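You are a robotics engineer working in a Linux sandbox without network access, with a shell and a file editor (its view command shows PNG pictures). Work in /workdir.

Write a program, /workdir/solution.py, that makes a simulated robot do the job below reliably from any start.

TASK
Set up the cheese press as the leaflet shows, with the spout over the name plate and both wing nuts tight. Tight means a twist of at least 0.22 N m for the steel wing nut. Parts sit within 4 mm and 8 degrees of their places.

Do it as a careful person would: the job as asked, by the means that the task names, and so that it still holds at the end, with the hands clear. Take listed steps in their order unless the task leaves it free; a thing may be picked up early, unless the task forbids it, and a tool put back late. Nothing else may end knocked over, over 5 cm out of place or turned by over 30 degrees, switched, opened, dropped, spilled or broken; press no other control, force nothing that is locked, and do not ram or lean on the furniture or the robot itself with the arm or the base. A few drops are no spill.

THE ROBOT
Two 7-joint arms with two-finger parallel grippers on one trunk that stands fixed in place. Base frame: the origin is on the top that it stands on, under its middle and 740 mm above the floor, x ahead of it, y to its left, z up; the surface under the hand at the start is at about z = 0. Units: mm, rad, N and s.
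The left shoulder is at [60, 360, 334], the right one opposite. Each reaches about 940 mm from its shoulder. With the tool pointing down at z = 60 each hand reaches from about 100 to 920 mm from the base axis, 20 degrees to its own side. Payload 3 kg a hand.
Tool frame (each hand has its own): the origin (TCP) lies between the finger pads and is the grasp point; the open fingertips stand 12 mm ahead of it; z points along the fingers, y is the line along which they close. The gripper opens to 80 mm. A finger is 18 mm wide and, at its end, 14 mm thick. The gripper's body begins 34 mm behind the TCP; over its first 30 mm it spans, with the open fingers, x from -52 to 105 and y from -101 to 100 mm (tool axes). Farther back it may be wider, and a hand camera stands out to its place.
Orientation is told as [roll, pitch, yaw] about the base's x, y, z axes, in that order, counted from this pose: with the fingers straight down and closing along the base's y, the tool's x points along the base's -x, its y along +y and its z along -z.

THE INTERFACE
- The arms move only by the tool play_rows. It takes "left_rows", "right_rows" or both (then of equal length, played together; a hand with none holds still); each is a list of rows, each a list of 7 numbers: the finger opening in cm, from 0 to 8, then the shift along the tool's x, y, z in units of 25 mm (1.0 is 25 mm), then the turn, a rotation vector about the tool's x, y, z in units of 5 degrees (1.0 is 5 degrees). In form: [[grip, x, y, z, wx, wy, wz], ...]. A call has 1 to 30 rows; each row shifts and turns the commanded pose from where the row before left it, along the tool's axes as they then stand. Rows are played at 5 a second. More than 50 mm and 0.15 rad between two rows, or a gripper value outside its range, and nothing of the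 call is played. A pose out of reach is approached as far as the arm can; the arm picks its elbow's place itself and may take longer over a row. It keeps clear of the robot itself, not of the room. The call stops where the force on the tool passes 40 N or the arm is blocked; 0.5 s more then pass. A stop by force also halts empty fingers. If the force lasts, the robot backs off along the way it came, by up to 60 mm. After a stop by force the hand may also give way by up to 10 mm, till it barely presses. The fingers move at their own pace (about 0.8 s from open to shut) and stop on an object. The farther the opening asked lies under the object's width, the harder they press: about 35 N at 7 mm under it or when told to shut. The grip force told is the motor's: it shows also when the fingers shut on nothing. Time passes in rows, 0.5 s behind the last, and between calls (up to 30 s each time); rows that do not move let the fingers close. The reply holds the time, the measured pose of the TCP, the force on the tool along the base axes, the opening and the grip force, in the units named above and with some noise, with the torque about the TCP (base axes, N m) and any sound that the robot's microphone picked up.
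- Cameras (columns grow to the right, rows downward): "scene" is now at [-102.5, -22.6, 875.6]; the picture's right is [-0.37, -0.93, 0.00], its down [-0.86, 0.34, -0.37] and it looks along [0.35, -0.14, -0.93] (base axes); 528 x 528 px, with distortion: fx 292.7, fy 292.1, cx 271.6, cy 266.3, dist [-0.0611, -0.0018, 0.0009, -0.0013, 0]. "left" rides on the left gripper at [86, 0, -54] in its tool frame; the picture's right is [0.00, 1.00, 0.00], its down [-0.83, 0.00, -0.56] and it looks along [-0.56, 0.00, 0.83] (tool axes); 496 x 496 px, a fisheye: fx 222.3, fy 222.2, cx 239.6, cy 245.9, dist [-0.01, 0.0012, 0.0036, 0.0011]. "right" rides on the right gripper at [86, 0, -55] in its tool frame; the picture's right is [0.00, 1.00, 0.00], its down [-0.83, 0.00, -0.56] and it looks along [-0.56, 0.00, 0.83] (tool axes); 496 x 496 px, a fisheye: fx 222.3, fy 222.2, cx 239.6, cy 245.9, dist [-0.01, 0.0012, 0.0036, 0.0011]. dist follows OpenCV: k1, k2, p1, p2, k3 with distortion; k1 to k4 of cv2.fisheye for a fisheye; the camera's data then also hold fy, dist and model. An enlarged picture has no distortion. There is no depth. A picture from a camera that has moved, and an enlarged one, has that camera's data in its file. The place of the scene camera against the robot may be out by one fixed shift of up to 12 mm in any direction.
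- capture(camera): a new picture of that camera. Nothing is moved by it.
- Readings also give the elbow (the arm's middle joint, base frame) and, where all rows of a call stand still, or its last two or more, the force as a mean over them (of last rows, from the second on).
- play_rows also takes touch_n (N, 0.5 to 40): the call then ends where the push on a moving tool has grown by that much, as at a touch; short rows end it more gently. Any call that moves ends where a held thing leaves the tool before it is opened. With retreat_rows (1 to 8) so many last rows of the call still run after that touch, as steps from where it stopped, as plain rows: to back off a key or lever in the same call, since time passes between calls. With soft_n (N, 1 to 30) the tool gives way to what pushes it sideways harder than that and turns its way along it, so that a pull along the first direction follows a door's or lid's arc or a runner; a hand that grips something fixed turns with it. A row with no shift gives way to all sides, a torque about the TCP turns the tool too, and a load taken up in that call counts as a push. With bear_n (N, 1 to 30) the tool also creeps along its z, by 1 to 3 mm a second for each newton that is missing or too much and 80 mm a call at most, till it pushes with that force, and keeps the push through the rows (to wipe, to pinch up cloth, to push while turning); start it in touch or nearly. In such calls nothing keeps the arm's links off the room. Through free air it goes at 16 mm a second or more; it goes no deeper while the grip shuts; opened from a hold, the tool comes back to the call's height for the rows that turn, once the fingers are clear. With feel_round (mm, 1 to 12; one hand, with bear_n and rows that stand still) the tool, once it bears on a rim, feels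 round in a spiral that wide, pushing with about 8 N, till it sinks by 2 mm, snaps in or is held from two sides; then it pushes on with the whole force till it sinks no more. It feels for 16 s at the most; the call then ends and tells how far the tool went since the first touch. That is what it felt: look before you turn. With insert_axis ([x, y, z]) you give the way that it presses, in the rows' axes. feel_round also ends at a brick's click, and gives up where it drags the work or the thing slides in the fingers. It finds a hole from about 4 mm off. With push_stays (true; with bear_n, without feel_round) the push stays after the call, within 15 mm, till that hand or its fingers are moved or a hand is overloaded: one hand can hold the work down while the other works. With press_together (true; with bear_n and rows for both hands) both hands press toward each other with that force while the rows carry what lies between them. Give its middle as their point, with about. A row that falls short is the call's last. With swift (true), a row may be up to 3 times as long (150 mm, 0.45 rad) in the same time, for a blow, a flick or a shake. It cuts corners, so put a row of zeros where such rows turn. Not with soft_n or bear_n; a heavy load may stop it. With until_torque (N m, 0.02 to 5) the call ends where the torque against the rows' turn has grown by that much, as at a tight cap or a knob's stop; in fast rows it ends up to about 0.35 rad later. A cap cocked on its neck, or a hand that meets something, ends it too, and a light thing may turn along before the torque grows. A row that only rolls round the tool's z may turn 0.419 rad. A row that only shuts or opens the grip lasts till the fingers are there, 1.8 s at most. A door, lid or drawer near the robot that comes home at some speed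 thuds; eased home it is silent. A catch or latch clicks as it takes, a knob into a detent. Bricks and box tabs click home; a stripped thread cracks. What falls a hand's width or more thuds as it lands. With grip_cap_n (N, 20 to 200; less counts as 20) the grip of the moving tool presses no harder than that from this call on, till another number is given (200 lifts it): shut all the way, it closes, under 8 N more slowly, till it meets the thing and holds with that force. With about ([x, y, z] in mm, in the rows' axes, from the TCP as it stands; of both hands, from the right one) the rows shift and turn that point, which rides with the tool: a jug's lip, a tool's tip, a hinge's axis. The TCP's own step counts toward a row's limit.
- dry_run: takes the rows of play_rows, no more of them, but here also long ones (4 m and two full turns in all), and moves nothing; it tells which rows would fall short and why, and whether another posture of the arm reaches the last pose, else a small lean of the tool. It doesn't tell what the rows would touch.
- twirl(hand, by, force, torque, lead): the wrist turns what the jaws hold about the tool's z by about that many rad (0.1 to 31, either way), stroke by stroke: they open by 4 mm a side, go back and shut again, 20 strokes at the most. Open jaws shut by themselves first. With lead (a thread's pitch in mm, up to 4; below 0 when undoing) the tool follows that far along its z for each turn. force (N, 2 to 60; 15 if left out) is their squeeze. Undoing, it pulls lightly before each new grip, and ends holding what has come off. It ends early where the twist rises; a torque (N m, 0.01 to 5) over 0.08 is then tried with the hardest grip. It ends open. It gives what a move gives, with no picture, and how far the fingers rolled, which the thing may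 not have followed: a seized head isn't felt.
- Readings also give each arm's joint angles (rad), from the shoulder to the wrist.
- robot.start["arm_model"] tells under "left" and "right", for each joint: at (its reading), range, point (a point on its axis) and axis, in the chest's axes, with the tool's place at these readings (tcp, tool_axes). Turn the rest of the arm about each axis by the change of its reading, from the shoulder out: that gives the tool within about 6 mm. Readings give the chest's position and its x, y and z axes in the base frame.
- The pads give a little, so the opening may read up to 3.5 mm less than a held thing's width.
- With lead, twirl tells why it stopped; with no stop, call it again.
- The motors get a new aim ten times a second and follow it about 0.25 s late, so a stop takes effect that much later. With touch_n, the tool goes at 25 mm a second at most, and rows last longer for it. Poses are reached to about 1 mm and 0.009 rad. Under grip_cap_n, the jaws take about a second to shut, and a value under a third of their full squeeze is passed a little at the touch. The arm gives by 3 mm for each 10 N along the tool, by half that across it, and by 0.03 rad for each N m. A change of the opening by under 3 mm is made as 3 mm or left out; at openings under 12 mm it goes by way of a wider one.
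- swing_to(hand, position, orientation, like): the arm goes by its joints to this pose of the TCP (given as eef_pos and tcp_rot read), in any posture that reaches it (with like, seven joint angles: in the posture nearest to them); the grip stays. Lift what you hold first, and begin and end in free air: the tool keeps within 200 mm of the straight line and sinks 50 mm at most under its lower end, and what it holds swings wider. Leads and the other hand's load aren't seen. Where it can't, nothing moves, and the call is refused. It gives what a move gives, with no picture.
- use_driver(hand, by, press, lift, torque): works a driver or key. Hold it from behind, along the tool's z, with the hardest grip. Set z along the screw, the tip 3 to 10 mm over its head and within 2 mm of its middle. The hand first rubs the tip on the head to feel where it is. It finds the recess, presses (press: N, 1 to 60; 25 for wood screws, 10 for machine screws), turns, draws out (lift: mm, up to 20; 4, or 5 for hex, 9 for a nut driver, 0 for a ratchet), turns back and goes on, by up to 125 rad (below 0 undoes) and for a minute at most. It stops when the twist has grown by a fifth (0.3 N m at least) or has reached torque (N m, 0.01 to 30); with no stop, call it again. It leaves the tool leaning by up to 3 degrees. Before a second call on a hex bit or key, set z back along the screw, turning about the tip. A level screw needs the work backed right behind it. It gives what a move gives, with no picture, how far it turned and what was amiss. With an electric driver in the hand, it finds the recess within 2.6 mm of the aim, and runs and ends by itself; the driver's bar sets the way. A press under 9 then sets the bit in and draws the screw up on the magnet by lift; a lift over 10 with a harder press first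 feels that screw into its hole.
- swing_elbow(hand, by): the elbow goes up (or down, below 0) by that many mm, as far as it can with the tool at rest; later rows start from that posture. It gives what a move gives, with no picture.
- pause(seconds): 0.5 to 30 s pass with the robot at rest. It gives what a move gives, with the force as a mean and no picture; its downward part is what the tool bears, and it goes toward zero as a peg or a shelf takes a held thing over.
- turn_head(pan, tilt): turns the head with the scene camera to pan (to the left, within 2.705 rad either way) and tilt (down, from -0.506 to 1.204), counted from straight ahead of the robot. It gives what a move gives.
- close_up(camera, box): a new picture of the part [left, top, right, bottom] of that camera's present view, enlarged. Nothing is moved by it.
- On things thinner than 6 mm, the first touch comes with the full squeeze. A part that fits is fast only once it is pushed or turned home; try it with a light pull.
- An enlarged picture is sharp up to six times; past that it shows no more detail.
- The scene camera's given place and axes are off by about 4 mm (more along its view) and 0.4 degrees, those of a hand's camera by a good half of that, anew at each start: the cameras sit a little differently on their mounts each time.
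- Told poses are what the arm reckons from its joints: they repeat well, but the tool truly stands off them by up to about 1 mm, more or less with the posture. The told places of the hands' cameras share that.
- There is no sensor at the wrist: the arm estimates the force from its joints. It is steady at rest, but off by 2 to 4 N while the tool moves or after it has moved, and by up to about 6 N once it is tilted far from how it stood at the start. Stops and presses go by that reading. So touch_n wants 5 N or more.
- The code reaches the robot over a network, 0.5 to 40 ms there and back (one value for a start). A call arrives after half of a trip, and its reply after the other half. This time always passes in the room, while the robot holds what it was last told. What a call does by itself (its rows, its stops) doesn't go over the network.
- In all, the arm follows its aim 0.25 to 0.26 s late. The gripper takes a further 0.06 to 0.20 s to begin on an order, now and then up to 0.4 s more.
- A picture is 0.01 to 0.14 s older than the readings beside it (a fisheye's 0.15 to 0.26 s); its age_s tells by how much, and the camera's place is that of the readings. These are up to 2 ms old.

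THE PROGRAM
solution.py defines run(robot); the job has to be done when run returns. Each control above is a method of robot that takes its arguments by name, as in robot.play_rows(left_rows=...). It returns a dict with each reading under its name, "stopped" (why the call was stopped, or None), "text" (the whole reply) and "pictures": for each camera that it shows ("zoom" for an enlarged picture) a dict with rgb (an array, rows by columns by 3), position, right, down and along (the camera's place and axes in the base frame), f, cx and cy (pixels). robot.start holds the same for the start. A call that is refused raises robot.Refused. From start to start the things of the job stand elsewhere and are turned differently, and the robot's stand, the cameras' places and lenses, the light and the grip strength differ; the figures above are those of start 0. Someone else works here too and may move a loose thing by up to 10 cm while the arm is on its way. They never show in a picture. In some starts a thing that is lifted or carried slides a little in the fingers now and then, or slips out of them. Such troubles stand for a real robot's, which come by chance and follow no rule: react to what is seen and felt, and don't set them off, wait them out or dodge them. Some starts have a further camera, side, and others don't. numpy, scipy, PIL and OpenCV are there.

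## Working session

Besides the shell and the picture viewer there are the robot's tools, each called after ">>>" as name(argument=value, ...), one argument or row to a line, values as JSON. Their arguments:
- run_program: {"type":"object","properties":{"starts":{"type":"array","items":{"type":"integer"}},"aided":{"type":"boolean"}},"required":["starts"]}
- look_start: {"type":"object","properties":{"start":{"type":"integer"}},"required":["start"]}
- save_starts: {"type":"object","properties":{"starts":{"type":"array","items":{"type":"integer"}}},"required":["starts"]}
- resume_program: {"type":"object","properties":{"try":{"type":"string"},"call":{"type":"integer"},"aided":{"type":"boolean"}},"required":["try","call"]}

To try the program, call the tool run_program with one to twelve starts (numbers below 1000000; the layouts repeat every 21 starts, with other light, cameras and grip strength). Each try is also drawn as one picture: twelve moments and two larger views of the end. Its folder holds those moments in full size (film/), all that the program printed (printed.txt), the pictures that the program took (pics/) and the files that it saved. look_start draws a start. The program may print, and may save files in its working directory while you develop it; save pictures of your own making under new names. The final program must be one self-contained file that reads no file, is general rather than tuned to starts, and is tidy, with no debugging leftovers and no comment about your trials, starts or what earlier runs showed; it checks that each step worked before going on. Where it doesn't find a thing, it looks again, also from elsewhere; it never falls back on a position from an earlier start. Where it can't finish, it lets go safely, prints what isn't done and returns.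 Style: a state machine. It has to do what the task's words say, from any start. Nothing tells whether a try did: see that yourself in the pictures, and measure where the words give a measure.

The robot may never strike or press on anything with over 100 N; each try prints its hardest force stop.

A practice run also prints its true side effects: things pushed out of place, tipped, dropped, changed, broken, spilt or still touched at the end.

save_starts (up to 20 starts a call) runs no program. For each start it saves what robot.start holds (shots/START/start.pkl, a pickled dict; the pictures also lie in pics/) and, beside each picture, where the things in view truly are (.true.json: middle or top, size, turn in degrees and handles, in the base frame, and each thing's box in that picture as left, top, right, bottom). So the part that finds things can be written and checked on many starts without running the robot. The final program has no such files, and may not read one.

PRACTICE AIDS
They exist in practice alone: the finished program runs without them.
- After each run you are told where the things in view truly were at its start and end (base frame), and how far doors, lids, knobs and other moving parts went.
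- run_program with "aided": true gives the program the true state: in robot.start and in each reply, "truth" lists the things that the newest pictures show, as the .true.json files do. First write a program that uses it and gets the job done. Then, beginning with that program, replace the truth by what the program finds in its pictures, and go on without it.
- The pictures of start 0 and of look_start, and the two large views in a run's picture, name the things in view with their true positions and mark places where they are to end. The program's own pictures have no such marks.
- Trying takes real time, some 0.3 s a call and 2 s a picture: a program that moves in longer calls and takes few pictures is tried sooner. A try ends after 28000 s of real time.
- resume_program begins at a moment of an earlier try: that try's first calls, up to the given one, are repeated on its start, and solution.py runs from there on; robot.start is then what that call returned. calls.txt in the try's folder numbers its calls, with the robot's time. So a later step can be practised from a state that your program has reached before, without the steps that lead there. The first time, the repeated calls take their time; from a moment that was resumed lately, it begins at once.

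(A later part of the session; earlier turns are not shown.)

View /workdir/pics/m1.png

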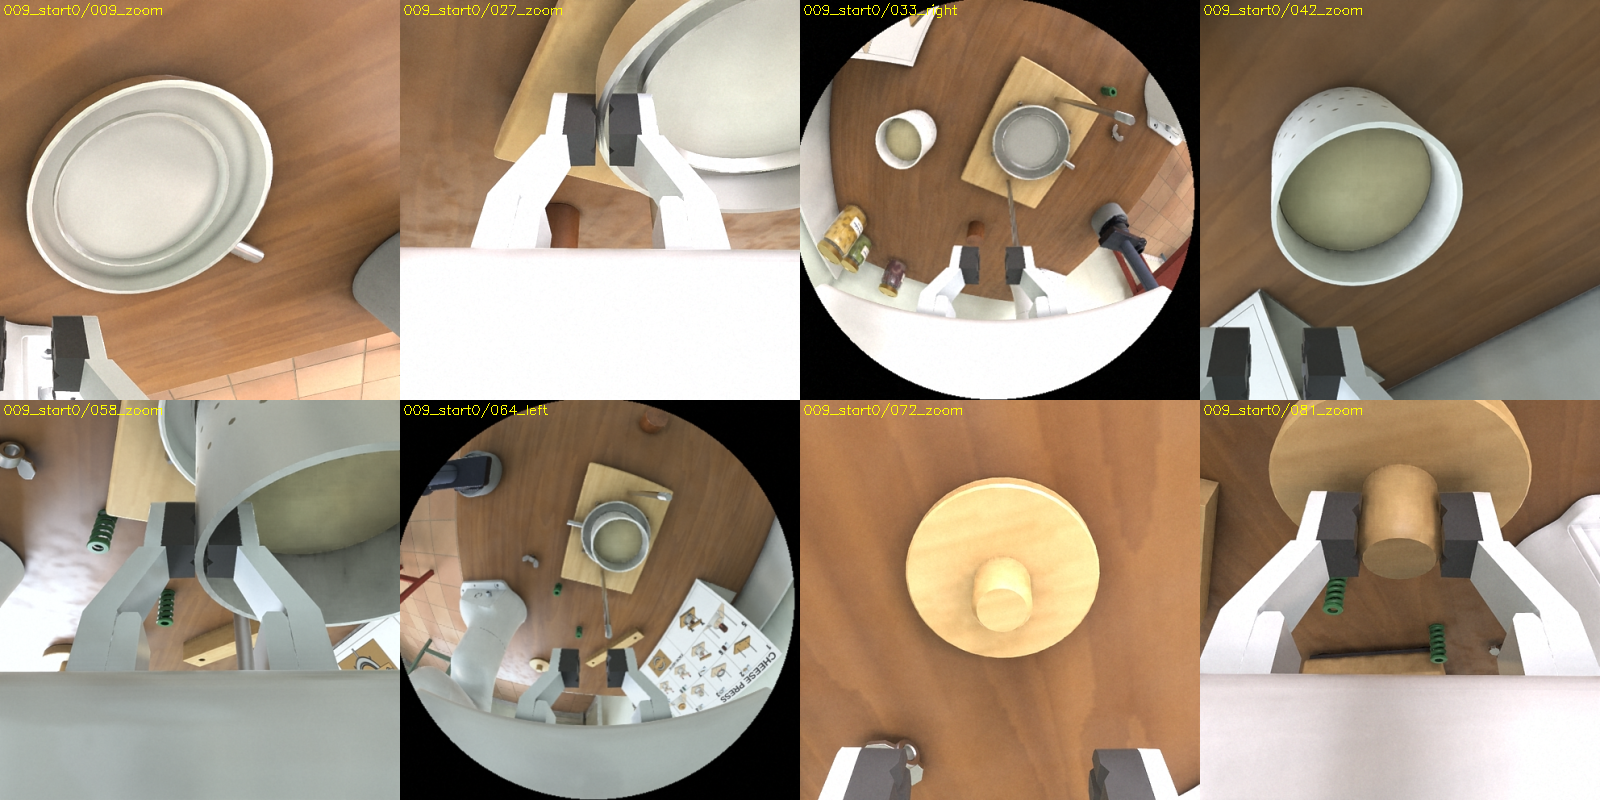

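```bash
cd /workdir; ls; wc -l src/* dev/*; cat src/a_head.py src/b_kin.py
```

```text
dev
last.sh
lay.py
mk.sh
mont.py
pics
runs
shots
solution.py
src
start0
summ.py
  102 src/a_head.py
  153 src/b_kin.py
  107 src/c_hand.py
  179 src/d_plan.py
   53 dev/aid.py
   36 dev/e1.py
   30 dev/e2.py
   22 dev/e3.py
   24 dev/exp.py
   51 dev/feas.py
   18 dev/k1.py
   14 dev/k2.py
   41 dev/kin0.py
   36 dev/pv.py
   66 dev/x0.py
  932 total
"""Sets up the cheese press: tray, hoop, follower, pusher, beam, two springs and two wing nuts.

Units are mm, rad and N; poses are (position, rotation matrix) in the base frame.
"""
from dataclasses import dataclass

import cv2
import numpy as np
from scipy import ndimage
from scipy.optimize import least_squares
from scipy.spatial.transform import Rotation

# ---------------------------------------------------------------------------------------------
# Sizes of the parts
# ---------------------------------------------------------------------------------------------
BOARD_HALF, BOARD_TOP = (125.0, 85.0), 24.0
ROD_X, ROD_R, ROD_TOP = 88.0, 4.0, 220.0
PEG_XY = 51.0
TRAY_R, TRAY_TOP, TRAY_FLOOR, SPOUT_END = 66.0, 20.0, 2.0, 94.0
HOOP_R, HOOP_WALL, HOOP_TOP, CURD_TOP = 46.0, 3.0, 75.0, 52.0
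DISC_R, DISC_TOP, KNOB_R, KNOB_TOP = 41.5, 15.0, 10.5, 35.0
PUSHER_R, PUSHER_TOP = 21.0, 52.0
BEAM_HALF, BEAM_TOP, BEAM_HOLE_R = (110.0, 17.0), 22.0, 5.0
SPRING_R, SPRING_BORE_R, SPRING_TOP = 9.0, 4.7, 32.0
BOSS_R, BOSS_TOP, WING_TIP, WING_GRIP, WING_TOP = 8.5, 11.5, 21.0, 16.5, 23.0

UP = np.array([0.0, 0.0, 1.0])
TOOL_DOWN = np.diag([-1.0, 1.0, -1.0])


class Trouble(Exception):
    """A step did not work; the state machine decides what to try next."""


# ---------------------------------------------------------------------------------------------
# Geometry
# ---------------------------------------------------------------------------------------------
def turn(axis, angle):
    return Rotation.from_rotvec(np.asarray(axis, float) * angle).as_matrix()


def yawed(angle):
    return turn(UP, angle)


def tool_down(yaw, lean=0.0):
    """Fingers down; a positive lean lifts the camera and swings the fingers toward its side."""
    return yawed(yaw) @ TOOL_DOWN @ turn((0, 1, 0), lean)


def turn_between(a, b):
    """The rotation vector from a to b, in the axes of a."""
    return Rotation.from_matrix(a.T @ b).as_rotvec()


def wrap(angle, period=2 * np.pi):
    return (angle + period / 2) % period - period / 2


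def heading(vector):
    return np.arctan2(vector[1], vector[0])


def unit(vector):
    return vector / np.linalg.norm(vector, axis=-1, keepdims=True)


def at_height(point, z):
    return np.array([point[0], point[1], z], float)


def circle(radius, z, count, x=0.0, y=0.0):
    angle = np.arange(count) * 2 * np.pi / count
    return np.column_stack([x + radius * np.cos(angle), y + radius * np.sin(angle), np.full(count, z)])


@dataclass
class Pose:
    p: np.ndarray
    R: np.ndarray

    def __matmul__(self, other):
        return Pose(self.p + self.R @ other.p, self.R @ other.R)

    def apply(self, points):
        return np.asarray(points, float) @ self.R.T + self.p

    def inverse(self):
        return Pose(-self.R.T @ self.p, self.R.T)

    def shifted(self, by):
        return Pose(self.p + by, self.R)

    @property
    def yaw(self):
        return heading(self.R[:, 0])


def flat(x, y, z=0.0, yaw=0.0):
    return Pose(np.array([x, y, z], float), yawed(yaw))


# ---------------------------------------------------------------------------------------------
# The arms: kinematics and shape (the right arm at zero readings; the left is its mirror image)
# ---------------------------------------------------------------------------------------------
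SHOULDER = np.array([60.0, -360.0, 334.0])
JOINT_POINTS = np.array([[0, 0, 0], [0, 0, 0], [0, 0, 316], [82.5, 0, 316], [0, 0, 700], [0, 0, 700],
                         [-88, 0, 807]])
JOINT_AXES = np.array([[0, 0, 1], [0, 1, 0]] * 3 + [[0, 0, 1]], float)
TCP_AT_ZERO = np.array([-88.0, 0.0, 907.0])
# Balls that fill the links: joint, centre, radius.
LINK_BALLS = np.array([
    (0, 0, -80, 0, 56), (0, 0, -30, 0, 58), (0, 0, -35, -70, 58), (0, 0, 0, -130, 58),
    (1, 0, 30, 0, 58), (1, 0, 80, 0, 56), (1, 0, 35, 70, 58), (1, 0, 0, 130, 58), (1, 0, 0, 180, 57),
    (2, 0, 0, 235, 58), (2, 40, 35, 280, 56), (2, 82, 60, 316, 56), (2, 82, 20, 316, 56),
    (3, 82, -20, 316, 56), (3, 82, -60, 316, 56), (3, 40, -35, 350, 56), (3, 0, 0, 400, 58),
    (4, 0, 0, 455, 58), (4, 0, 20, 500, 54), (4, 0, 62, 545, 42), (4, 0, 82, 590, 36),
    (4, 0, 88, 635, 38), (4, 0, 82, 700, 50), (4, 0, 35, 700, 50),
    (5, 0, -5, 700, 50), (5, -45, 0, 700, 44), (5, -88, 0, 662, 48), (5, -88, 0, 700, 47),
    (5, -88, 0, 738, 46), (6, -88, 0, 772, 47)], float)
# Balls that fill the gripper, in its tool frame: body, its edges, plugs, rear box and camera.
HAND_BALLS = np.array(
    [(0, y, z, 22) for y in np.linspace(-80, 80, 7) for z in (-56, -88)]
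    + [(x, y, -42, 8) for x in (-12, 12) for y in np.linspace(-93, 93, 7)]
    + [(0, -66, -128, 23), (0, 66, -128, 23), (0, -90, -112, 15), (0, 90, -112, 15)]
    + [(-42, y, z, 11) for y in (-7, 7) for z in (-53, -72)]
    + [(95, 0, -66, 19), (74, 0, -77, 8), (60, 0, -83, 8), (46, 0, -89, 8)], float)
# One finger: x, distance out from its pad, z, radius.
FINGER_BALLS = np.array([(-3, 7, 5, 7), (3, 7, 5, 7), (0, 8, -6, 9), (0, 13, -16, 11), (0, 16, -27, 12)], float)


class Chain:
    """Kinematics of one arm, for many postures at once."""

    def __init__(self, side, limits):
        self.mirror = np.array([1.0, 1.0 if side == "right" else -1.0, 1.0])
        self.shoulder = SHOULDER * self.mirror
        self.points = JOINT_POINTS * self.mirror + self.shoulder
        self.axes = JOINT_AXES * self.mirror * self.mirror[1]
        self.tcp = TCP_AT_ZERO * self.mirror + self.shoulder
        self.low, self.high = np.array(limits, float).T

    def links(self, q):
        rot, shift = np.tile(np.eye(3), (len(q), 1, 1)), np.zeros((len(q), 3))
        rots, shifts = [], []
        for joint, (point, axis) in enumerate(zip(self.points, self.axes)):
            skew = np.cross(np.eye(3), axis)
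            angle = q[:, joint, None, None]
            step = np.eye(3) + np.sin(angle) * skew + (1 - np.cos(angle)) * (skew @ skew)
            shift = shift + np.einsum("nij,nj->ni", rot, point - step @ point)
            rot = rot @ step
            rots.append(rot)
            shifts.append(shift)
        return np.stack(rots, 1), np.stack(shifts, 1)

    def tool(self, q):
        rots, shifts = self.links(q)
        return rots[:, 6] @ self.tcp + shifts[:, 6], rots[:, 6]

    def pose(self, q):
        p, rot = self.tool(q[None])
        return Pose(p[0], rot[0])

    def balls(self, q, carried):
        """Centres of the link balls, followed by those of the balls carried in the tool frame."""
        rots, shifts = self.links(q)
        link = LINK_BALLS[:, 0].astype(int)
        centres = LINK_BALLS[:, 1:4] * self.mirror + self.shoulder
        arm = np.einsum("nkij,kj->nki", rots[:, link], centres) + shifts[:, link]
        tool = (carried[:, :3] + self.tcp) @ rots[:, 6].transpose(0, 2, 1) + shifts[:, 6, None]
        return np.concatenate([arm, tool], 1)

    def solve(self, q, p, rot, steps):
        """Least-motion steps from the postures q toward the poses; tells which have arrived."""
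        for step in range(steps + 1):
            rots, shifts = self.links(q)
            tip = rots[:, 6] @ self.tcp + shifts[:, 6]
            off = Rotation.from_matrix(rot @ rots[:, 6].transpose(0, 2, 1)).as_rotvec()
            error = np.hstack([(p - tip) / 300, off])
            if step == steps:
                return q, np.linalg.norm(error, axis=1) < 2e-3
            axes = np.einsum("nkij,kj->nki", rots, self.axes)
            levers = tip[:, None] - np.einsum("nkij,kj->nki", rots, self.points) - shifts
            jac = np.concatenate([np.cross(axes, levers) / 300, axes], 2)
            weights = np.linalg.solve(jac.transpose(0, 2, 1) @ jac + 1e-3 * np.eye(6), error[..., None])
            change = (jac @ weights)[..., 0]
            change /= np.maximum(1, np.abs(change).max(1, keepdims=True) / 0.5)
            q = np.clip(q + change, self.low, self.high)

    def guesses(self, p, rot):
        """Postures from which to solve for each pose, and the pose that each is meant for.

        The elbow is up or swung to either side; close to the shoulder the forearm is also rolled.
        """
        wrist = (p - 207 * rot[:, :, 2] - self.shoulder) * self.mirror
        radius = np.hypot(wrist[:, 0], wrist[:, 1])
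        plain = [(swing, np.nan) for swing in (0, -0.4, 0.4, -0.8, 0.8, -1.25, 1.25, -1.7, 1.7)]
        rolled = [(swing, roll) for swing in (0, -0.5, 0.5) for roll in (-2.5, -1.8, -1.0, 1.0, 1.8, 2.5)]
        index, swing, roll = np.array([(k, *seed) for k in range(len(p))
                                       for seed in (plain + rolled if radius[k] < 400 else plain)]).T
        index, free = index.astype(int), np.isnan(roll)
        q = np.zeros((len(index), 7))
        q[:, 0] = np.arctan2(wrist[index, 1], wrist[index, 0]) + swing
        q[:, 0] -= np.where(free, 0, np.arctan2(88 * np.sin(roll), radius[index] - 88 * np.cos(roll)))
        q[:, 1] = np.where(free, (radius[index] - 480) / 330, 0.1)
        q[:, 2] = -swing
        q[:, 3] = np.where(free, np.clip(2.35 - 1.3 * q[:, 1], 0.8, 2.9), 2.9)
        q = np.clip(q, self.low, self.high)
        mirror = np.diag(self.mirror)
        rest = mirror @ self.links(q)[0][:, 3].transpose(0, 2, 1) @ rot[index] @ mirror
        q[:, 4] = np.where(free, np.arctan2(rest[:, 1, 2], rest[:, 0, 2]), roll)
        q[:, 4] -= np.where(free & (np.abs(q[:, 4]) > 2.0) & (rest[:, 2, 2] > 0.75), np.pi * np.sign(q[:, 4]), 0)
        rest = Rotation.from_rotvec(-q[:, 4, None] * UP).as_matrix() @ rest
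        q[:, 5] = np.arctan2(rest[:, 0, 2], rest[:, 2, 2])
        middle = (self.low[6] + self.high[6]) / 2
        q[:, 6] = middle + wrap(np.arctan2(rest[:, 1, 0], rest[:, 1, 1]) - middle)
        return np.clip(q, self.low, self.high), index

    def follow(self, q, p, rot, count):
        """The postures that straight rows from q to the poses pass through, and which get there."""
        start, start_rot = self.tool(q)
        spin = Rotation.from_matrix(start_rot.transpose(0, 2, 1) @ rot).as_rotvec()
        path, reached = [q], np.ones(len(q), bool)
        for part in np.arange(1, count + 1) / count:
            aim = start_rot @ Rotation.from_rotvec(spin * part).as_matrix()
            q, there = self.solve(q, start + (p - start) * part, aim, 3)
            path.append(q)
            reached &= there
        return np.stack(path, 1), reached

    def slack(self, q):
        """How far each posture is from a joint's end or from the stretched arm."""
        return np.minimum(np.minimum(q - self.low, self.high - q).min(-1), q[..., 3] - 0.62)


def prism(x, y, z0, z1, radius, half=(0.0, 0.0), yaw=0.0):
    """An upright solid whose plan is a rectangle grown by the radius."""
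    return (x, y, yaw, half[0], half[1], radius, z0, z1)


def prism_distance(points, prisms):
    """Distance from each point to the nearest of the prisms."""
    nearest = np.full(points.shape[:-1], 1e3, np.float32)
    x, y, z = np.moveaxis(points.astype(np.float32), -1, 0)
    for cx, cy, yaw, hx, hy, radius, z0, z1 in np.array(prisms, np.float32).reshape(-1, 8):
        close = (z < z1 + 110) & (np.abs(x - cx) < hx + hy + radius + 110) & (np.abs(y - cy) < hx + hy + radius + 110)
        dx, dy, dz = x[close] - cx, y[close] - cy, np.maximum(z0 - z[close], z[close] - z1)
        u = np.abs(dx * np.cos(yaw) + dy * np.sin(yaw)) - hx
        v = np.abs(dy * np.cos(yaw) - dx * np.sin(yaw)) - hy
        side = np.hypot(np.maximum(u, 0), np.maximum(v, 0)) + np.minimum(np.maximum(u, v), 0) - radius
        distance = np.hypot(np.maximum(side, 0), np.maximum(dz, 0)) + np.minimum(np.maximum(side, dz), 0)
        nearest[close] = np.minimum(nearest[close], distance)
    return nearest
```

```bash
cd /workdir; cat src/c_hand.py src/d_plan.py
```

```text
# ---------------------------------------------------------------------------------------------
# Talking to the robot
# ---------------------------------------------------------------------------------------------
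class Link:
    """Calls the robot and keeps its newest readings."""

    def __init__(self, robot):
        self.robot = robot
        self.readings = robot.start

    def call(self, name, **arguments):
        try:
            reply = getattr(self.robot, name)(**arguments)
        except self.robot.Refused as refusal:
            raise Trouble(f"{name} was refused: {refusal}") from None
        if "left_eef_pos" in reply:
            self.readings = reply
        return reply


class Hand:
    """One arm with its gripper."""

    def __init__(self, link, side):
        self.link, self.side = link, side
        self.chain = Chain(side, link.readings["arm_model"][side]["range"])
        self.opening = 80.0
        self.load = np.zeros((0, 4))
        self.aim = self.pose

    def read(self, name):
        return np.array(self.link.readings[f"{self.side}_{name}"], float)

    @property
    def pose(self):
        return Pose(self.read("eef_pos"), Rotation.from_euler("xyz", self.read("tcp_rot")).as_matrix() @ TOOL_DOWN)

    @property
    def q(self):
        return self.read("joint angles")

    @property
    def gap(self):
        return float(self.read("finger_gap"))

    def row(self, shift=(0, 0, 0), spin=(0, 0, 0)):
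        return [self.opening / 10, *(float(s) / 25 for s in shift), *(float(np.degrees(s)) / 5 for s in spin)]

    def play(self, rows, **options):
        """Plays the rows, and keeps track of the commanded pose from which the next ones count."""
        for first in range(0, len(rows), 30):
            batch = rows[first:first + 30]
            reply = self.link.call("play_rows", **{f"{self.side}_rows": batch}, **options)
            if reply["stopped"] or "out of reach" in reply["text"] or "bear_n" in options:
                self.aim = self.pose
                break
            for row in batch:
                self.aim = self.aim @ Pose(np.array(row[1:4]) * 25, turn(row[4:], np.radians(5)))
        return reply

    def rows_to(self, goal, step, swivel=0.13):
        """Rows along the straight way to the goal; fast ones begin and end at half the pace."""
        shift, spin = goal.p - self.aim.p, turn_between(self.aim.R, goal.R)
        count = int(np.ceil(max(np.linalg.norm(shift) / step, np.linalg.norm(spin) / swivel, 1)))
        parts = np.array([0.5] + [1.0] * (count - 1) + [0.5] if count > 1 and step > 6 else [1.0] * count) / count
        rows, rot = [], self.aim.R
        for part in parts:
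            rows.append(self.row(rot.T @ shift * part, spin * part))
            rot = rot @ turn(spin, part)
        return rows

    def move(self, goal, step=30.0):
        """Goes straight to the goal through free air."""
        reply = self.play(self.rows_to(goal, step))
        if reply["stopped"]:
            raise Trouble(f"the {self.side} arm was stopped: {reply['stopped']}")
        if "out of reach" in reply["text"]:
            raise Trouble(f"the {self.side} arm fell short of its aim")

    def settle(self, goal, within=0.4, step=30.0):
        """Goes to the goal and takes out what is left over."""
        self.move(goal, step)
        for _ in range(2):
            off, twist = goal.p - self.pose.p, turn_between(self.pose.R, goal.R)
            if np.linalg.norm(off) < within and np.linalg.norm(twist) < 0.012:
                break
            self.move(self.aim @ Pose(self.aim.R.T @ off * 0.8, turn(twist, 0.6)))

    def feel(self, shift, force=6.0, step=5.0):
        """Shifts the tool slowly; tells whether something was touched on the way."""
        return bool(self.play(self.rows_to(self.aim.shifted(shift), step), touch_n=force)["stopped"])

    def jaws(self, opening, **options):
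        self.opening = float(np.clip(opening, 0, 80))
        self.play([self.row()], **options)
        return self.gap

    def swing(self, q):
        goal = self.chain.pose(q)
        angles = Rotation.from_matrix(goal.R @ TOOL_DOWN).as_euler("xyz")
        reply = self.link.call("swing_to", hand=self.side, position=goal.p.tolist(), orientation=angles.tolist(),
                               like=q.tolist())
        self.aim = self.pose if reply["stopped"] else goal
        if reply["stopped"]:
            raise Trouble(f"the {self.side} arm was stopped: {reply['stopped']}")


# ---------------------------------------------------------------------------------------------
# Planning: postures and ways that keep clear of the room
# ---------------------------------------------------------------------------------------------
PARK = np.array([0.0, -0.35, 0.0, 1.45, 0.0, 2.04, 0.0])
LEAST_CLEARANCE = 3.0
ROBOT_SOLIDS = [prism(0, 0, 0, 1000, 38), prism(5, 0, 0, 140, 62), prism(-70, 0, 790, 1000, 100),
                prism(20, 360, 0, 140, 65, (50, 30)), prism(20, -360, 0, 140, 65, (50, 30)),
                prism(60, 360, 0, 200, 60), prism(60, -360, 0, 200, 60)]


@dataclass
class Reach:
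    """A posture from which one of the asked ways can be played as straight rows."""
    cost: float
    index: int
    entry: np.ndarray
    key: np.ndarray
    clearance: float


class Planner:
    def __init__(self, hands):
        self.hands = hands
        self.solids = {}
        self.random = np.random.default_rng(0)

    def other(self, hand):
        return next(h for h in self.hands if h is not hand)

    def clearance(self, hand, q, gap, load, touches=(), other=None):
        """The least room round the arm in each posture. Fingers and load may meet the things in touches."""
        fingers = np.vstack([FINGER_BALLS + (0, gap / 2, 0, 0)] * 2)
        fingers[len(FINGER_BALLS):, 1] *= -1
        carried = np.vstack([HAND_BALLS, fingers, load])
        centres = hand.chain.balls(q, carried)
        radii = np.r_[LINK_BALLS[:, 4], carried[:, 3]]
        links, body = len(LINK_BALLS), len(LINK_BALLS) + len(HAND_BALLS)
        joint = LINK_BALLS[:, 0]
        margin = np.r_[np.where(joint < 5, 12.0, 5.0), np.zeros(len(carried))]

        firm = [solid for name, solids in self.solids.items() if name not in touches for solid in solids]
        room = prism_distance(centres, firm)
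        room[:, :body] = np.minimum(room[:, :body], prism_distance(
            centres[:, :body], [solid for name in touches for solid in self.solids.get(name, ())]))
        above = slice(0, body if "table" in touches else None)
        room[:, above] = np.minimum(room[:, above], centres[:, above, 2])

        mate = self.other(hand)
        mate_hand = np.array([(0, -55, -75, 62), (0, 55, -75, 62), (80, 0, -70, 35), (0, 0, -15, 55)], float)
        mate_centres = mate.chain.balls((mate.q if other is None else other)[None], mate_hand)[0]
        mate_solids = [prism(*c[:2], c[2] - r, c[2] + r, r)
                       for c, r in zip(mate_centres, np.r_[LINK_BALLS[:, 4], mate_hand[:, 3]])]
        moving = slice(int((joint < 1).sum()), None)
        free = slice(int((joint < 2).sum()), None)
        room[:, moving] = np.minimum(room[:, moving], prism_distance(centres[:, moving], mate_solids) - 15)
        room[:, free] = np.minimum(room[:, free], prism_distance(centres[:, free], ROBOT_SOLIDS) - 6)
        least = (room - radii - margin).min(1)

        wrist, trunk, forearm = links - 8, int((joint < 2).sum()), int((joint < 5).sum())
        for far, near, bonus in ((slice(wrist, None), slice(0, trunk), -8), (slice(links, None), slice(trunk, forearm), 5)):
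            a, b = centres[:, far].astype(np.float32), centres[:, near].astype(np.float32)
            square = (a * a).sum(2)[:, :, None] + (b * b).sum(2)[:, None] - 2 * a @ b.transpose(0, 2, 1)
            apart = np.sqrt(np.maximum(square, 0)) - radii[far, None] - radii[near]
            least = np.minimum(least, apart.min((1, 2)) + bonus)
        return least

    def reaches(self, hand, ways, gap, load=np.zeros((0, 4)), touches=(), costs=None, other=None):
        """Ranks postures for the ways. Each way lists poses from its innermost one out to its entry."""
        chain = hand.chain
        p = np.array([[pose.p for pose in way] for way in ways])
        rot = np.array([[pose.R for pose in way] for way in ways])
        q, index = chain.guesses(p[:, 0], rot[:, 0])
        q, good = chain.solve(q, p[index, 0], rot[index, 0], 14)
        good &= chain.slack(q) > 0.04
        q, index = q[good], index[good]
        if len(q):
            good = self.clearance(hand, q, gap, load, touches, other) > LEAST_CLEARANCE
            q, index = q[good], index[good]
        path = q[:, None]
        for leg in range(1, p.shape[1]):
            if not len(path):
                break
            length = np.linalg.norm(p[:, leg] - p[:, leg - 1], axis=1).max() / 30
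            angle = np.linalg.norm(turn_between(rot[0, leg - 1], rot[0, leg])) / 0.2
            more, good = chain.follow(path[:, -1], p[index, leg], rot[index, leg], int(max(length, angle)) + 1)
            good &= chain.slack(more).min(1) > 0.04
            path, index = np.concatenate([path, more[:, 1:]], 1)[good], index[good]
        if not len(path):
            return []
        room = self.clearance(hand, path.reshape(-1, 7), gap, load, touches, other).reshape(len(path), -1).min(1)
        key, entry = path[:, 0], path[:, -1]
        cost = (np.maximum(0, 28 - room) ** 2 / 120 + 25 * np.maximum(0, 0.35 - chain.slack(path).min(1)) ** 2
                + 0.35 * key[:, 2] ** 2 + 0.2 * key[:, 4] ** 2 + 0.08 * np.abs(entry - hand.q).sum(1))
        if costs is not None:
            cost += np.asarray(costs)[index]
        return [Reach(cost[k], index[k], entry[k], key[k], room[k]) for k in np.argsort(cost) if room[k] > LEAST_CLEARANCE]

    def route(self, hand, goal):
        """Postures that lead from the present one to the goal by straight moves of the joints, or None."""
        chain, ends = hand.chain, np.array([hand.q, goal])
        end_p, end_rot = chain.tool(ends)
        end_room = self.clearance(hand, ends, hand.gap, hand.load) - 2
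        steepest = np.cos(np.arccos(-end_rot[:, 2, 2].max()) + 0.3) if len(hand.load) else -1.0

        def free(q, room):
            p, rot = chain.tool(q)
            need = (end_room + 0.15 * np.linalg.norm(p[:, None] - end_p, axis=2)).min(1)
            clear = self.clearance(hand, q, hand.gap, hand.load) >= np.minimum(need, room)
            return clear & (-rot[:, 2, 2] >= steepest)

        def free_legs(starts, stops, room):
            starts, stops = np.broadcast_arrays(np.atleast_2d(starts), np.atleast_2d(stops))
            good = np.ones(len(starts), bool)
            for step in (0.3, 0.03):
                legs = [np.linspace(a, b, int(np.abs(b - a).max() / step) + 2) for a, b in zip(starts[good], stops[good])]
                if legs:
                    firsts = np.cumsum([0] + [len(leg) for leg in legs[:-1]])
                    good[good] = np.logical_and.reduceat(free(np.vstack(legs), room), firsts)
            return good

        def length(a, b):
            return np.linalg.norm((a - b) * (1, 1, 1, 1, 0.5, 0.5, 0.2), axis=-1)

        if free_legs(*ends, 20)[0]:
            return list(ends)
        rises = np.tile([60.0, 140, 220, 300, 380], 2)[:, None] * UP
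        lifted = chain.follow(ends.repeat(5, 0), end_p.repeat(5, 0) + rises, end_rot.repeat(5, 0), 6)[0][:, -1]
        for room, count, spread in ((20, 12, 0.15), (18, 70, 0.3), (10, 140, 0.5), (5, 240, 0.7)):
            first, last = lifted[self.random.integers(0, 5, count)], lifted[self.random.integers(5, 10, count)]
            vias = first + (last - first) * self.random.random((count, 1)) + self.random.normal(0, spread, (count, 7))
            if len(hand.load):
                p, rot = chain.tool(vias)
                vias = chain.solve(vias, p, np.array([tool_down(heading(-r[:, 0])) for r in rot]), 3)[0]
            vias = np.vstack([lifted, np.clip(vias, chain.low + 0.1, chain.high - 0.1)])
            vias = vias[free(vias, room)]
            if not len(vias):
                continue
            near, far = free_legs(ends[0], vias, room), free_legs(vias, goal, room)
            pairs = np.array([(a, b) for a in np.flatnonzero(near) for b in np.flatnonzero(far)], int).reshape(-1, 2)
            a, b = vias[pairs[:, 0]], vias[pairs[:, 1]]
            order = np.argsort(length(ends[0], a) + length(a, b) + length(b, goal) + 0.5 * (pairs[:, 0] != pairs[:, 1]))
            for batch in np.array_split(order[:160], 8):
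                for k in batch[free_legs(a[batch], b[batch], room)]:
                    return [ends[0], a[k], b[k], goal]
        return None

    def pieces(self, hand, a, b):
        """Cuts a leg so that the tool stays near the straight line in each piece."""
        p = hand.chain.tool(np.linspace(a, b, 13))[0]
        bow = np.linalg.norm(p - np.linspace(p[0], p[-1], 13), axis=1).max()
        if bow < 130 and min(p[0, 2], p[-1, 2]) - p[:, 2].min() < 30:
            return [b]
        return self.pieces(hand, a, (a + b) / 2) + self.pieces(hand, (a + b) / 2, b)

    def travel(self, hand, goal):
        way = self.route(hand, goal)
        if way is None:
            raise Trouble(f"no free way for the {hand.side} arm")
        for a, b in zip(way, way[1:]):
            if np.abs(a - b).max() > 0.01:
                for q in self.pieces(hand, a, b):
                    hand.swing(q)

    def enter(self, hand, reaches):
        """Takes the arm to the entry of the best reach that it can get to."""
        for reach in reaches[:5]:
            try:
                self.travel(hand, reach.entry)
                return reach
            except Trouble as trouble:
                if "stopped" in str(trouble):
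                    raise
        raise Trouble(f"the {hand.side} arm cannot get there")

    def park(self, hand):
        if np.abs(hand.q - PARK).max() > 0.1:
            self.travel(hand, PARK)
```

```bash
cd /workdir; cat dev/aid.py dev/exp.py dev/e3.py mk.sh last.sh mont.py lay.py dev/pv.py
```

```text
import time as _time
np.set_printoptions(precision=2,suppress=True,linewidth=200)
_call=Link.call
_N=[0]
def _logged(self,name,**kw):
    t=_time.time(); _N[0]+=1
    try: r=_call(self,name,**kw)
    except Trouble as e:
        print('  #%d'%_N[0],name,'REFUSED',e,kw if name=='swing_to' else ''); raise
    if 'truth' in r and r['truth']: self.truth=r['truth']
    h=kw.get('hand') or ('left' if 'left_rows' in kw else 'right' if 'right_rows' in kw else None)
    if h and h+'_eef_pos' in r:
        ex=[l for l in r['text'].split('\n') if not l.startswith(('left_','right_','chest','head','time','left joints','right joints'))]
        opt={k:v for k,v in kw.items() if k not in('left_rows','right_rows','hand','position','orientation','like')}
        print('  #%d %s %s t%.1f p%s r%s F%s T%s g%.1f/%.0f'%(_N[0],name[:5],h[0],r['time'],r[h+'_eef_pos'],r[h+'_tcp_rot'],r[h+'_wrist_force'],r[h+'_wrist_torque'],r[h+'_finger_gap'],r[h+'_grasp_force']),opt or '',ex or '', 'qerr %.2f'%np.abs(np.array(r[h+'_joint angles'])-kw['like']).max() if 'like' in kw else '')
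    return r
Link.call=_logged
def true_things(truth,name): return [t for t in truth if t['name']==name]
def true_solids(truth):
    S={}
    for i,t in enumerate(truth):
        x,y,_=t['centre']; a=np.radians(t['yaw']); sx,sy,sz=t['size']; z0,z1=t['foot_top_z']; n=t['name']
        F=flat(x,y,0,a)
        if n=='press base':
            S['board']=[prism(x,y,0,BOARD_TOP,0,BOARD_HALF,a)]
            S['rods']=[prism(*F.apply([s*ROD_X,0,0])[:2],0,ROD_TOP,ROD_R+1) for s in(-1,1)]
        elif n=='cheese press leaflet':
            S[n]=[prism(*F.apply([0,(v-96)/2+48,0])[:2],0,h,5,(210,(96-v)/2),a) for v,h in((-96,55),(-64,110),(-32,165),(0,215),(32,265))]
        elif n in('canning jar','curd hoop','follower disc','pusher block','press spring'):
            S[n+str(i)]=[prism(x,y,z0,z1,sx/2+1)]
        elif n=='steel wing nut': S[n+str(i)]=[prism(x,y,z0,z1,1,(21,11.5),a)]
        else: S[n+str(i)]=[prism(x,y,z0,z1,1,(sx/2,sy/2),a)]
    S['walls']=[prism(1275,0,0,2000,0,(500,2000)),prism(0,1640,0,2000,0,(2000,1000))]
    return S
def key_of(S,name,p):
    return min((k for k in S if k.startswith(name)),key=lambda k:np.hypot(S[k][0][0]-p[0],S[k][0][1]-p[1]))
def proj(pic,P):
    d=np.array(P,float)-pic['position']
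    x,y,z=d@pic['right'],d@pic['down'],d@pic['along']
    if pic.get('model')=='fisheye':
        r=np.hypot(x,y)+1e-9; th=np.arctan2(r,z); return pic['cx']+pic['f']*th*x/r, pic['cy']+pic['f']*th*y/r
    return pic['cx']+pic['f']*x/z, pic['cy']+pic['f']*y/z
def snap(link,cam,P=None,half=42,full=False):
    pic=link.call('capture',camera=cam)['pictures'][cam]
    if P is not None:
        u,v=proj(pic,P); link.call('close_up',camera=cam,box=[int(u-half),int(v-half),int(u+half),int(v+half)])
def setup(robot):
    link=Link(robot); link.truth=robot.start.get('truth')
    if 'arm_model' not in link.readings:
        link.readings=dict(link.readings,arm_model={h:{'range':[[-2.86234, 2.86234], [-1.72788, 1.72788], [-2.86234, 2.86234], [0.10472, 3.03687], [-2.86234, 2.86234], [-0.57596, 3.12414], [-3.64774, 2.07694]]} for h in('left','right')})
    L,R=Hand(link,'left'),Hand(link,'right')
    for h in(L,R): h.opening=0. if h.read('grasp_force')>5 else h.gap
    return link,L,R,Planner([L,R])
Y=np.arange(24)*np.pi/12
def choose(pl,hands,G,picks,puts,gap,key,touch,hover,pen):
    out=[]
    for h in hands:
        W=[(i,P@g) for i,g in enumerate(G) for P in picks]; V=[(i,P@g) for i,g in enumerate(G) for P in puts]
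        a=pl.reaches(h,[[w,w.shifted(UP*90)] for i,w in W],gap,touches=(key,'table'),other=PARK); b=pl.reaches(h,[[w,w.shifted(UP*hover)] for i,w in V],gap,touches=touch,other=PARK)
        A={};Bb={}
        for r in a: A.setdefault(W[r.index][0],r)
        for r in b: Bb.setdefault(V[r.index][0],r)
        out+=[(A[i].cost+Bb[i].cost+pen[i],h,G[i],A[i],W[A[i].index][1],Bb[i],V[Bb[i].index][1]) for i in A if i in Bb]
    return min(out,key=lambda o:o[0])
def tt(link,name): return [(t['centre'],t['yaw'],t['tilt'],t['foot_top_z']) for t in true_things(link.truth,name)]
def transfer(link,pl,name,P,G,pen,picks,puts,gap,touch,hover,load,zoom,depth=6):
    S=pl.solids; key=key_of(S,name,P.p)
    c,h,g,ra,w,rb,v=choose(pl,pl.hands,G,picks,puts,gap,key,touch,hover,pen); print('==',name,h.side,c,g.p,ra.key,ra.clearance,rb.key,rb.clearance)
    pl.park(pl.other(h)); h.jaws(gap); pl.enter(h,[ra]); snap(link,h.side,P.p+UP*g.p[2],zoom)
    h.settle(w.shifted(UP*15)); h.feel(UP*-15); h.jaws(0); del S[key]
    h.move(w.shifted(UP*90),15); snap(link,h.side,h.pose.p,zoom); print(tt(link,name),'expect',(h.pose@g.inverse()).p)
    h.load=np.column_stack([g.inverse().apply(load[:,:3]),load[:,3]])
    pl.enter(h,[rb]); h.settle(v.shifted(UP*min(hover,{'press beam':62,'press spring':60,'pusher block':28,'follower disc':30}.get(name,20))))
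    snap(link,h.side,h.pose.p,zoom); print(tt(link,name),'expect',(h.pose@g.inverse()).p)
    h.feel(UP*(v.p[2]-depth-h.aim.p[2])); print('contact at',(h.pose@g.inverse()).p); h.play([h.row()]*3)
    h.jaws(gap); h.load=np.zeros((0,4)); h.move(v.shifted(UP*hover)); snap(link,h.side); print(tt(link,name),'goal',(v@g.inverse()).p)
def balls(pts,r): return np.column_stack([pts,np.full(len(pts),r)])
def run(robot):
    link,L,R,pl=setup(robot); T=robot.start['truth']; pl.solids=S=true_solids(T)
    pl.park(L); pl.park(R)
    b=true_things(T,'press base')[0]; B=flat(*b['centre'][:2],0,np.radians(b['yaw']))
    def at(name,k=0,off=0):
        t=true_things(T,name)[k]; return flat(*t['centre'][:2],0,np.radians(t['yaw']))@flat(0,off)
    sym=lambda P:[P@flat(0,0,0,a) for a in Y]
    P=at('drip tray',0,14)
    G=[Pose(np.array([65*np.cos(a),65*np.sin(a),22.]),tool_down(a+f)) for a in np.radians(np.r_[-65:246:15]) for f in(np.pi/2,-np.pi/2)]
    transfer(link,pl,'drip tray',P,G,[0]*len(G),[P],[B@flat(0,0,24)],16,('board',),230,balls(circle(50,10,8),18),100)
    P=at('curd hoop')
    transfer(link,pl,'curd hoop',P,[Pose(np.array([0,44.5,70.]),tool_down(f)) for f in(0,np.pi)],[0,0],sym(P),sym(B@flat(0,0,26)),16,('board',),230,balls(np.vstack([circle(30,15,6),circle(30,55,6)]),18),100)
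    P=at('follower disc')
    transfer(link,pl,'follower disc',P,[Pose(UP*30,tool_down(0,l)) for l in(0,.3)],[0,1],sym(P),sym(B@flat(0,0,78)),45,(),170,balls(circle(30,10,6),14),90,10)
    P=at('pusher block')
    transfer(link,pl,'pusher block',P,[Pose(UP*42,tool_down(0,l)) for l in(0,.3)],[0,1],sym(P),sym(B@flat(0,0,93)),70,(),150,balls(np.array([[0,0,18.]]),25),70,10)
    P=at('press beam')
    transfer(link,pl,'press beam',P,[Pose(UP*17,tool_down(f,.3)) for f in(0,np.pi)],[0,0],[P],[B@flat(0,0,145,a) for a in(0,np.pi)],60,(),100,balls(np.array([[x,0,11.] for x in range(-96,97,24)]),19),120,10)
    for k,x in((0,-88),(1,88)):
        P=at('press spring',k)
        transfer(link,pl,'press spring',P,[Pose(UP*29,tool_down(0,l)) for l in(0,.3)],[0,1],sym(P),sym(B@flat(x,0,167)),40,('rods',),85,balls(np.array([[0,0,9.]]),11),50,10)
    pl.park(L); pl.park(R); snap(link,'scene',B.p+UP*100,50)
cat src/a_head.py src/b_kin.py src/c_hand.py src/d_plan.py dev/aid.py dev/exp.py dev/$1 > solution.py
d=$(ls -d /workdir/runs/* | tail -1); echo $d; cut -c1-${1:-330} $d/printed.txt; ls $d/pics/*.png | xargs -n1 basename | tr '\n' ' '
import sys, cv2, numpy as np
def montage(files, out, cols, size=None):
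    ims=[]
    for f in files:
        im=cv2.imread(f) if isinstance(f,str) else f
        if size: im=cv2.resize(im,(size,size),interpolation=cv2.INTER_AREA)
        if isinstance(f,str):
            cv2.putText(im,'/'.join(f.split('/')[-3:]).replace('/pics','').replace('.png',''),(3,14),cv2.FONT_HERSHEY_SIMPLEX,0.45,(0,255,255),1)
        ims.append(im)
    h=max(i.shape[0] for i in ims); w=max(i.shape[1] for i in ims)
    rows=(len(ims)+cols-1)//cols
    M=np.zeros((rows*h,cols*w,3),np.uint8)
    for i,im in enumerate(ims):
        M[(i//cols)*h:(i//cols)*h+im.shape[0],(i%cols)*w:(i%cols)*w+im.shape[1]]=im
    cv2.imwrite(out,M)
if __name__=='__main__':
    montage(sys.argv[4:],sys.argv[1],int(sys.argv[2]),int(sys.argv[3]) or None)
import pickle, json, glob, numpy as np, cv2
from mont import montage
def things(s):
    T = {}
    for f in glob.glob(f'shots/{s}/pics/*.true.json'):
        for t in json.load(open(f))['things']:
            T[(t['name'],tuple(t['centre']))] = t
    return list(T.values())
if __name__=='__main__':
  ims=[]
  for s in range(20):
    st = pickle.load(open(f'shots/{s}/start.pkl','rb'))
    im=np.full((210,400,3),255,np.uint8)
    k=0.21
    P=lambda x,y:(int(200-y*k),int(175-x*k))
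    cnt={}
    for t in things(s):
        c=t['centre']; a=np.radians(t['yaw']); sx,sy,_=t['size']
        cnt[t['name']]=cnt.get(t['name'],0)+1
        R=np.array([[np.cos(a),-np.sin(a)],[np.sin(a),np.cos(a)]])
        col={'press base':(0,140,200),'drip tray':(120,120,120),'curd hoop':(200,200,0),'follower disc':(0,200,255),'pusher block':(0,0,140),'press beam':(0,100,255),'press spring':(0,160,0),'steel wing nut':(255,0,0)}.get(t['name'],(200,0,200))
        if t['name'] in('curd hoop','follower disc','pusher block','press spring','canning jar'):
            cv2.circle(im,P(*c[:2]),max(2,int(sx/2*k)),col,-1)
        else:
            pts=[P(*(np.array(c[:2])+R@np.array([i*sx/2,j*sy/2]))) for i,j in((1,1),(1,-1),(-1,-1),(-1,1))]
            cv2.fillPoly(im,[np.array(pts)],col)
            if t['name']=='press base': cv2.line(im,P(*c[:2]),P(*(np.array(c[:2])+R@np.array([0,-85]))),(0,0,0),2)
    for y in(360,-360): cv2.circle(im,P(60,y),int(90*k),(0,0,0),1)
    cv2.circle(im,P(0,0),3,(0,0,0),1)
    cv2.putText(im,str(s),(3,14),0,0.5,(0,0,0),1); cv2.rectangle(im,(0,0),(399,209),(0,0,0),1)
    ims.append(im)
    print(s,sum(v for k_,v in cnt.items() if k_ not in('canning jar',)), {k_:v for k_,v in cnt.items() if k_ not in ('canning jar','press base','drip tray','curd hoop','follower disc','pusher block','press beam','cheese press leaflet')}, [(t['tilt']) for t in things(s) if 'nut' in t['name'] or 'spring' in t['name']], [ (t['centre'][:2],t['yaw']) for t in things(s) if t['name']=='press base'])
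  montage(ims,'pics/lay.png',4)
import json, cv2, numpy as np, sys
sys.path.insert(0,'/workdir'); sys.path.insert(0,'/workdir/dev')
from mont import montage
from x0 import rpy2R, down, rot
np.set_printoptions(precision=2,suppress=True,linewidth=160)
def load(f):
    p=json.load(open(f.replace('.png','.json'))); p['rgb']=cv2.imread(f)[...,::-1].copy()
    for k in('position','right','down','along'): p[k]=np.array(p[k])
    return p
def proj(pic,P):
    d=P-pic['position']
    x,y,z=d@pic['right'],d@pic['down'],d@pic['along']
    k=pic.get('dist')
    if pic.get('model')=='fisheye':
        r=np.hypot(x,y)+1e-9; th=np.arctan2(r,z); td=th*(1+k[0]*th**2+k[1]*th**4+k[2]*th**6+k[3]*th**8)
        a,b=x/r*td,y/r*td
    else:
        a,b=x/z,y/z
        if k is not None:
            r2=a*a+b*b; g=1+k[0]*r2+k[1]*r2*r2+k[4]*r2**3
            a,b=a*g+2*k[2]*a*b+k[3]*(r2+2*a*a), b*g+k[2]*(r2+2*b*b)+2*k[3]*a*b
    return np.stack([pic['cx']+pic['f']*a, pic['cy']+pic.get('fy',pic['f'])*b],-1)
def back(pic,u,v,z):
    d=pic['along']+pic['right']*(u-pic['cx'])/pic['f']+pic['down']*(v-pic['cy'])/pic['f']
    return pic['position']+d*(z-pic['position'][2])/d[2]
def rect(pic,o,eu,ev,ur,vr,s,grid=10):
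    U,V=np.meshgrid(np.arange(ur[0],ur[1],1/s),np.arange(vr[0],vr[1],1/s))
    P=np.array(o)+U[...,None]*np.array(eu)+V[...,None]*np.array(ev)
    uv=proj(pic,P).astype(np.float32)
    im=cv2.remap(pic['rgb'][...,::-1],uv[...,0],uv[...,1],cv2.INTER_CUBIC)
    ov=im.copy()
    for u in range(int(np.ceil(ur[0]/grid))*grid,int(ur[1]),grid):
        x=int(round((u-ur[0])*s)); cv2.line(ov,(x,0),(x,im.shape[0]),(0,0,255) if u==0 else (255,255,0),1)
    for v in range(int(np.ceil(vr[0]/grid))*grid,int(vr[1]),grid):
        y=int(round((v-vr[0])*s)); cv2.line(ov,(0,y),(im.shape[1],y),(0,0,255) if v==0 else (255,255,0),1)
    return cv2.addWeighted(im,0.7,ov,0.3,0)
```

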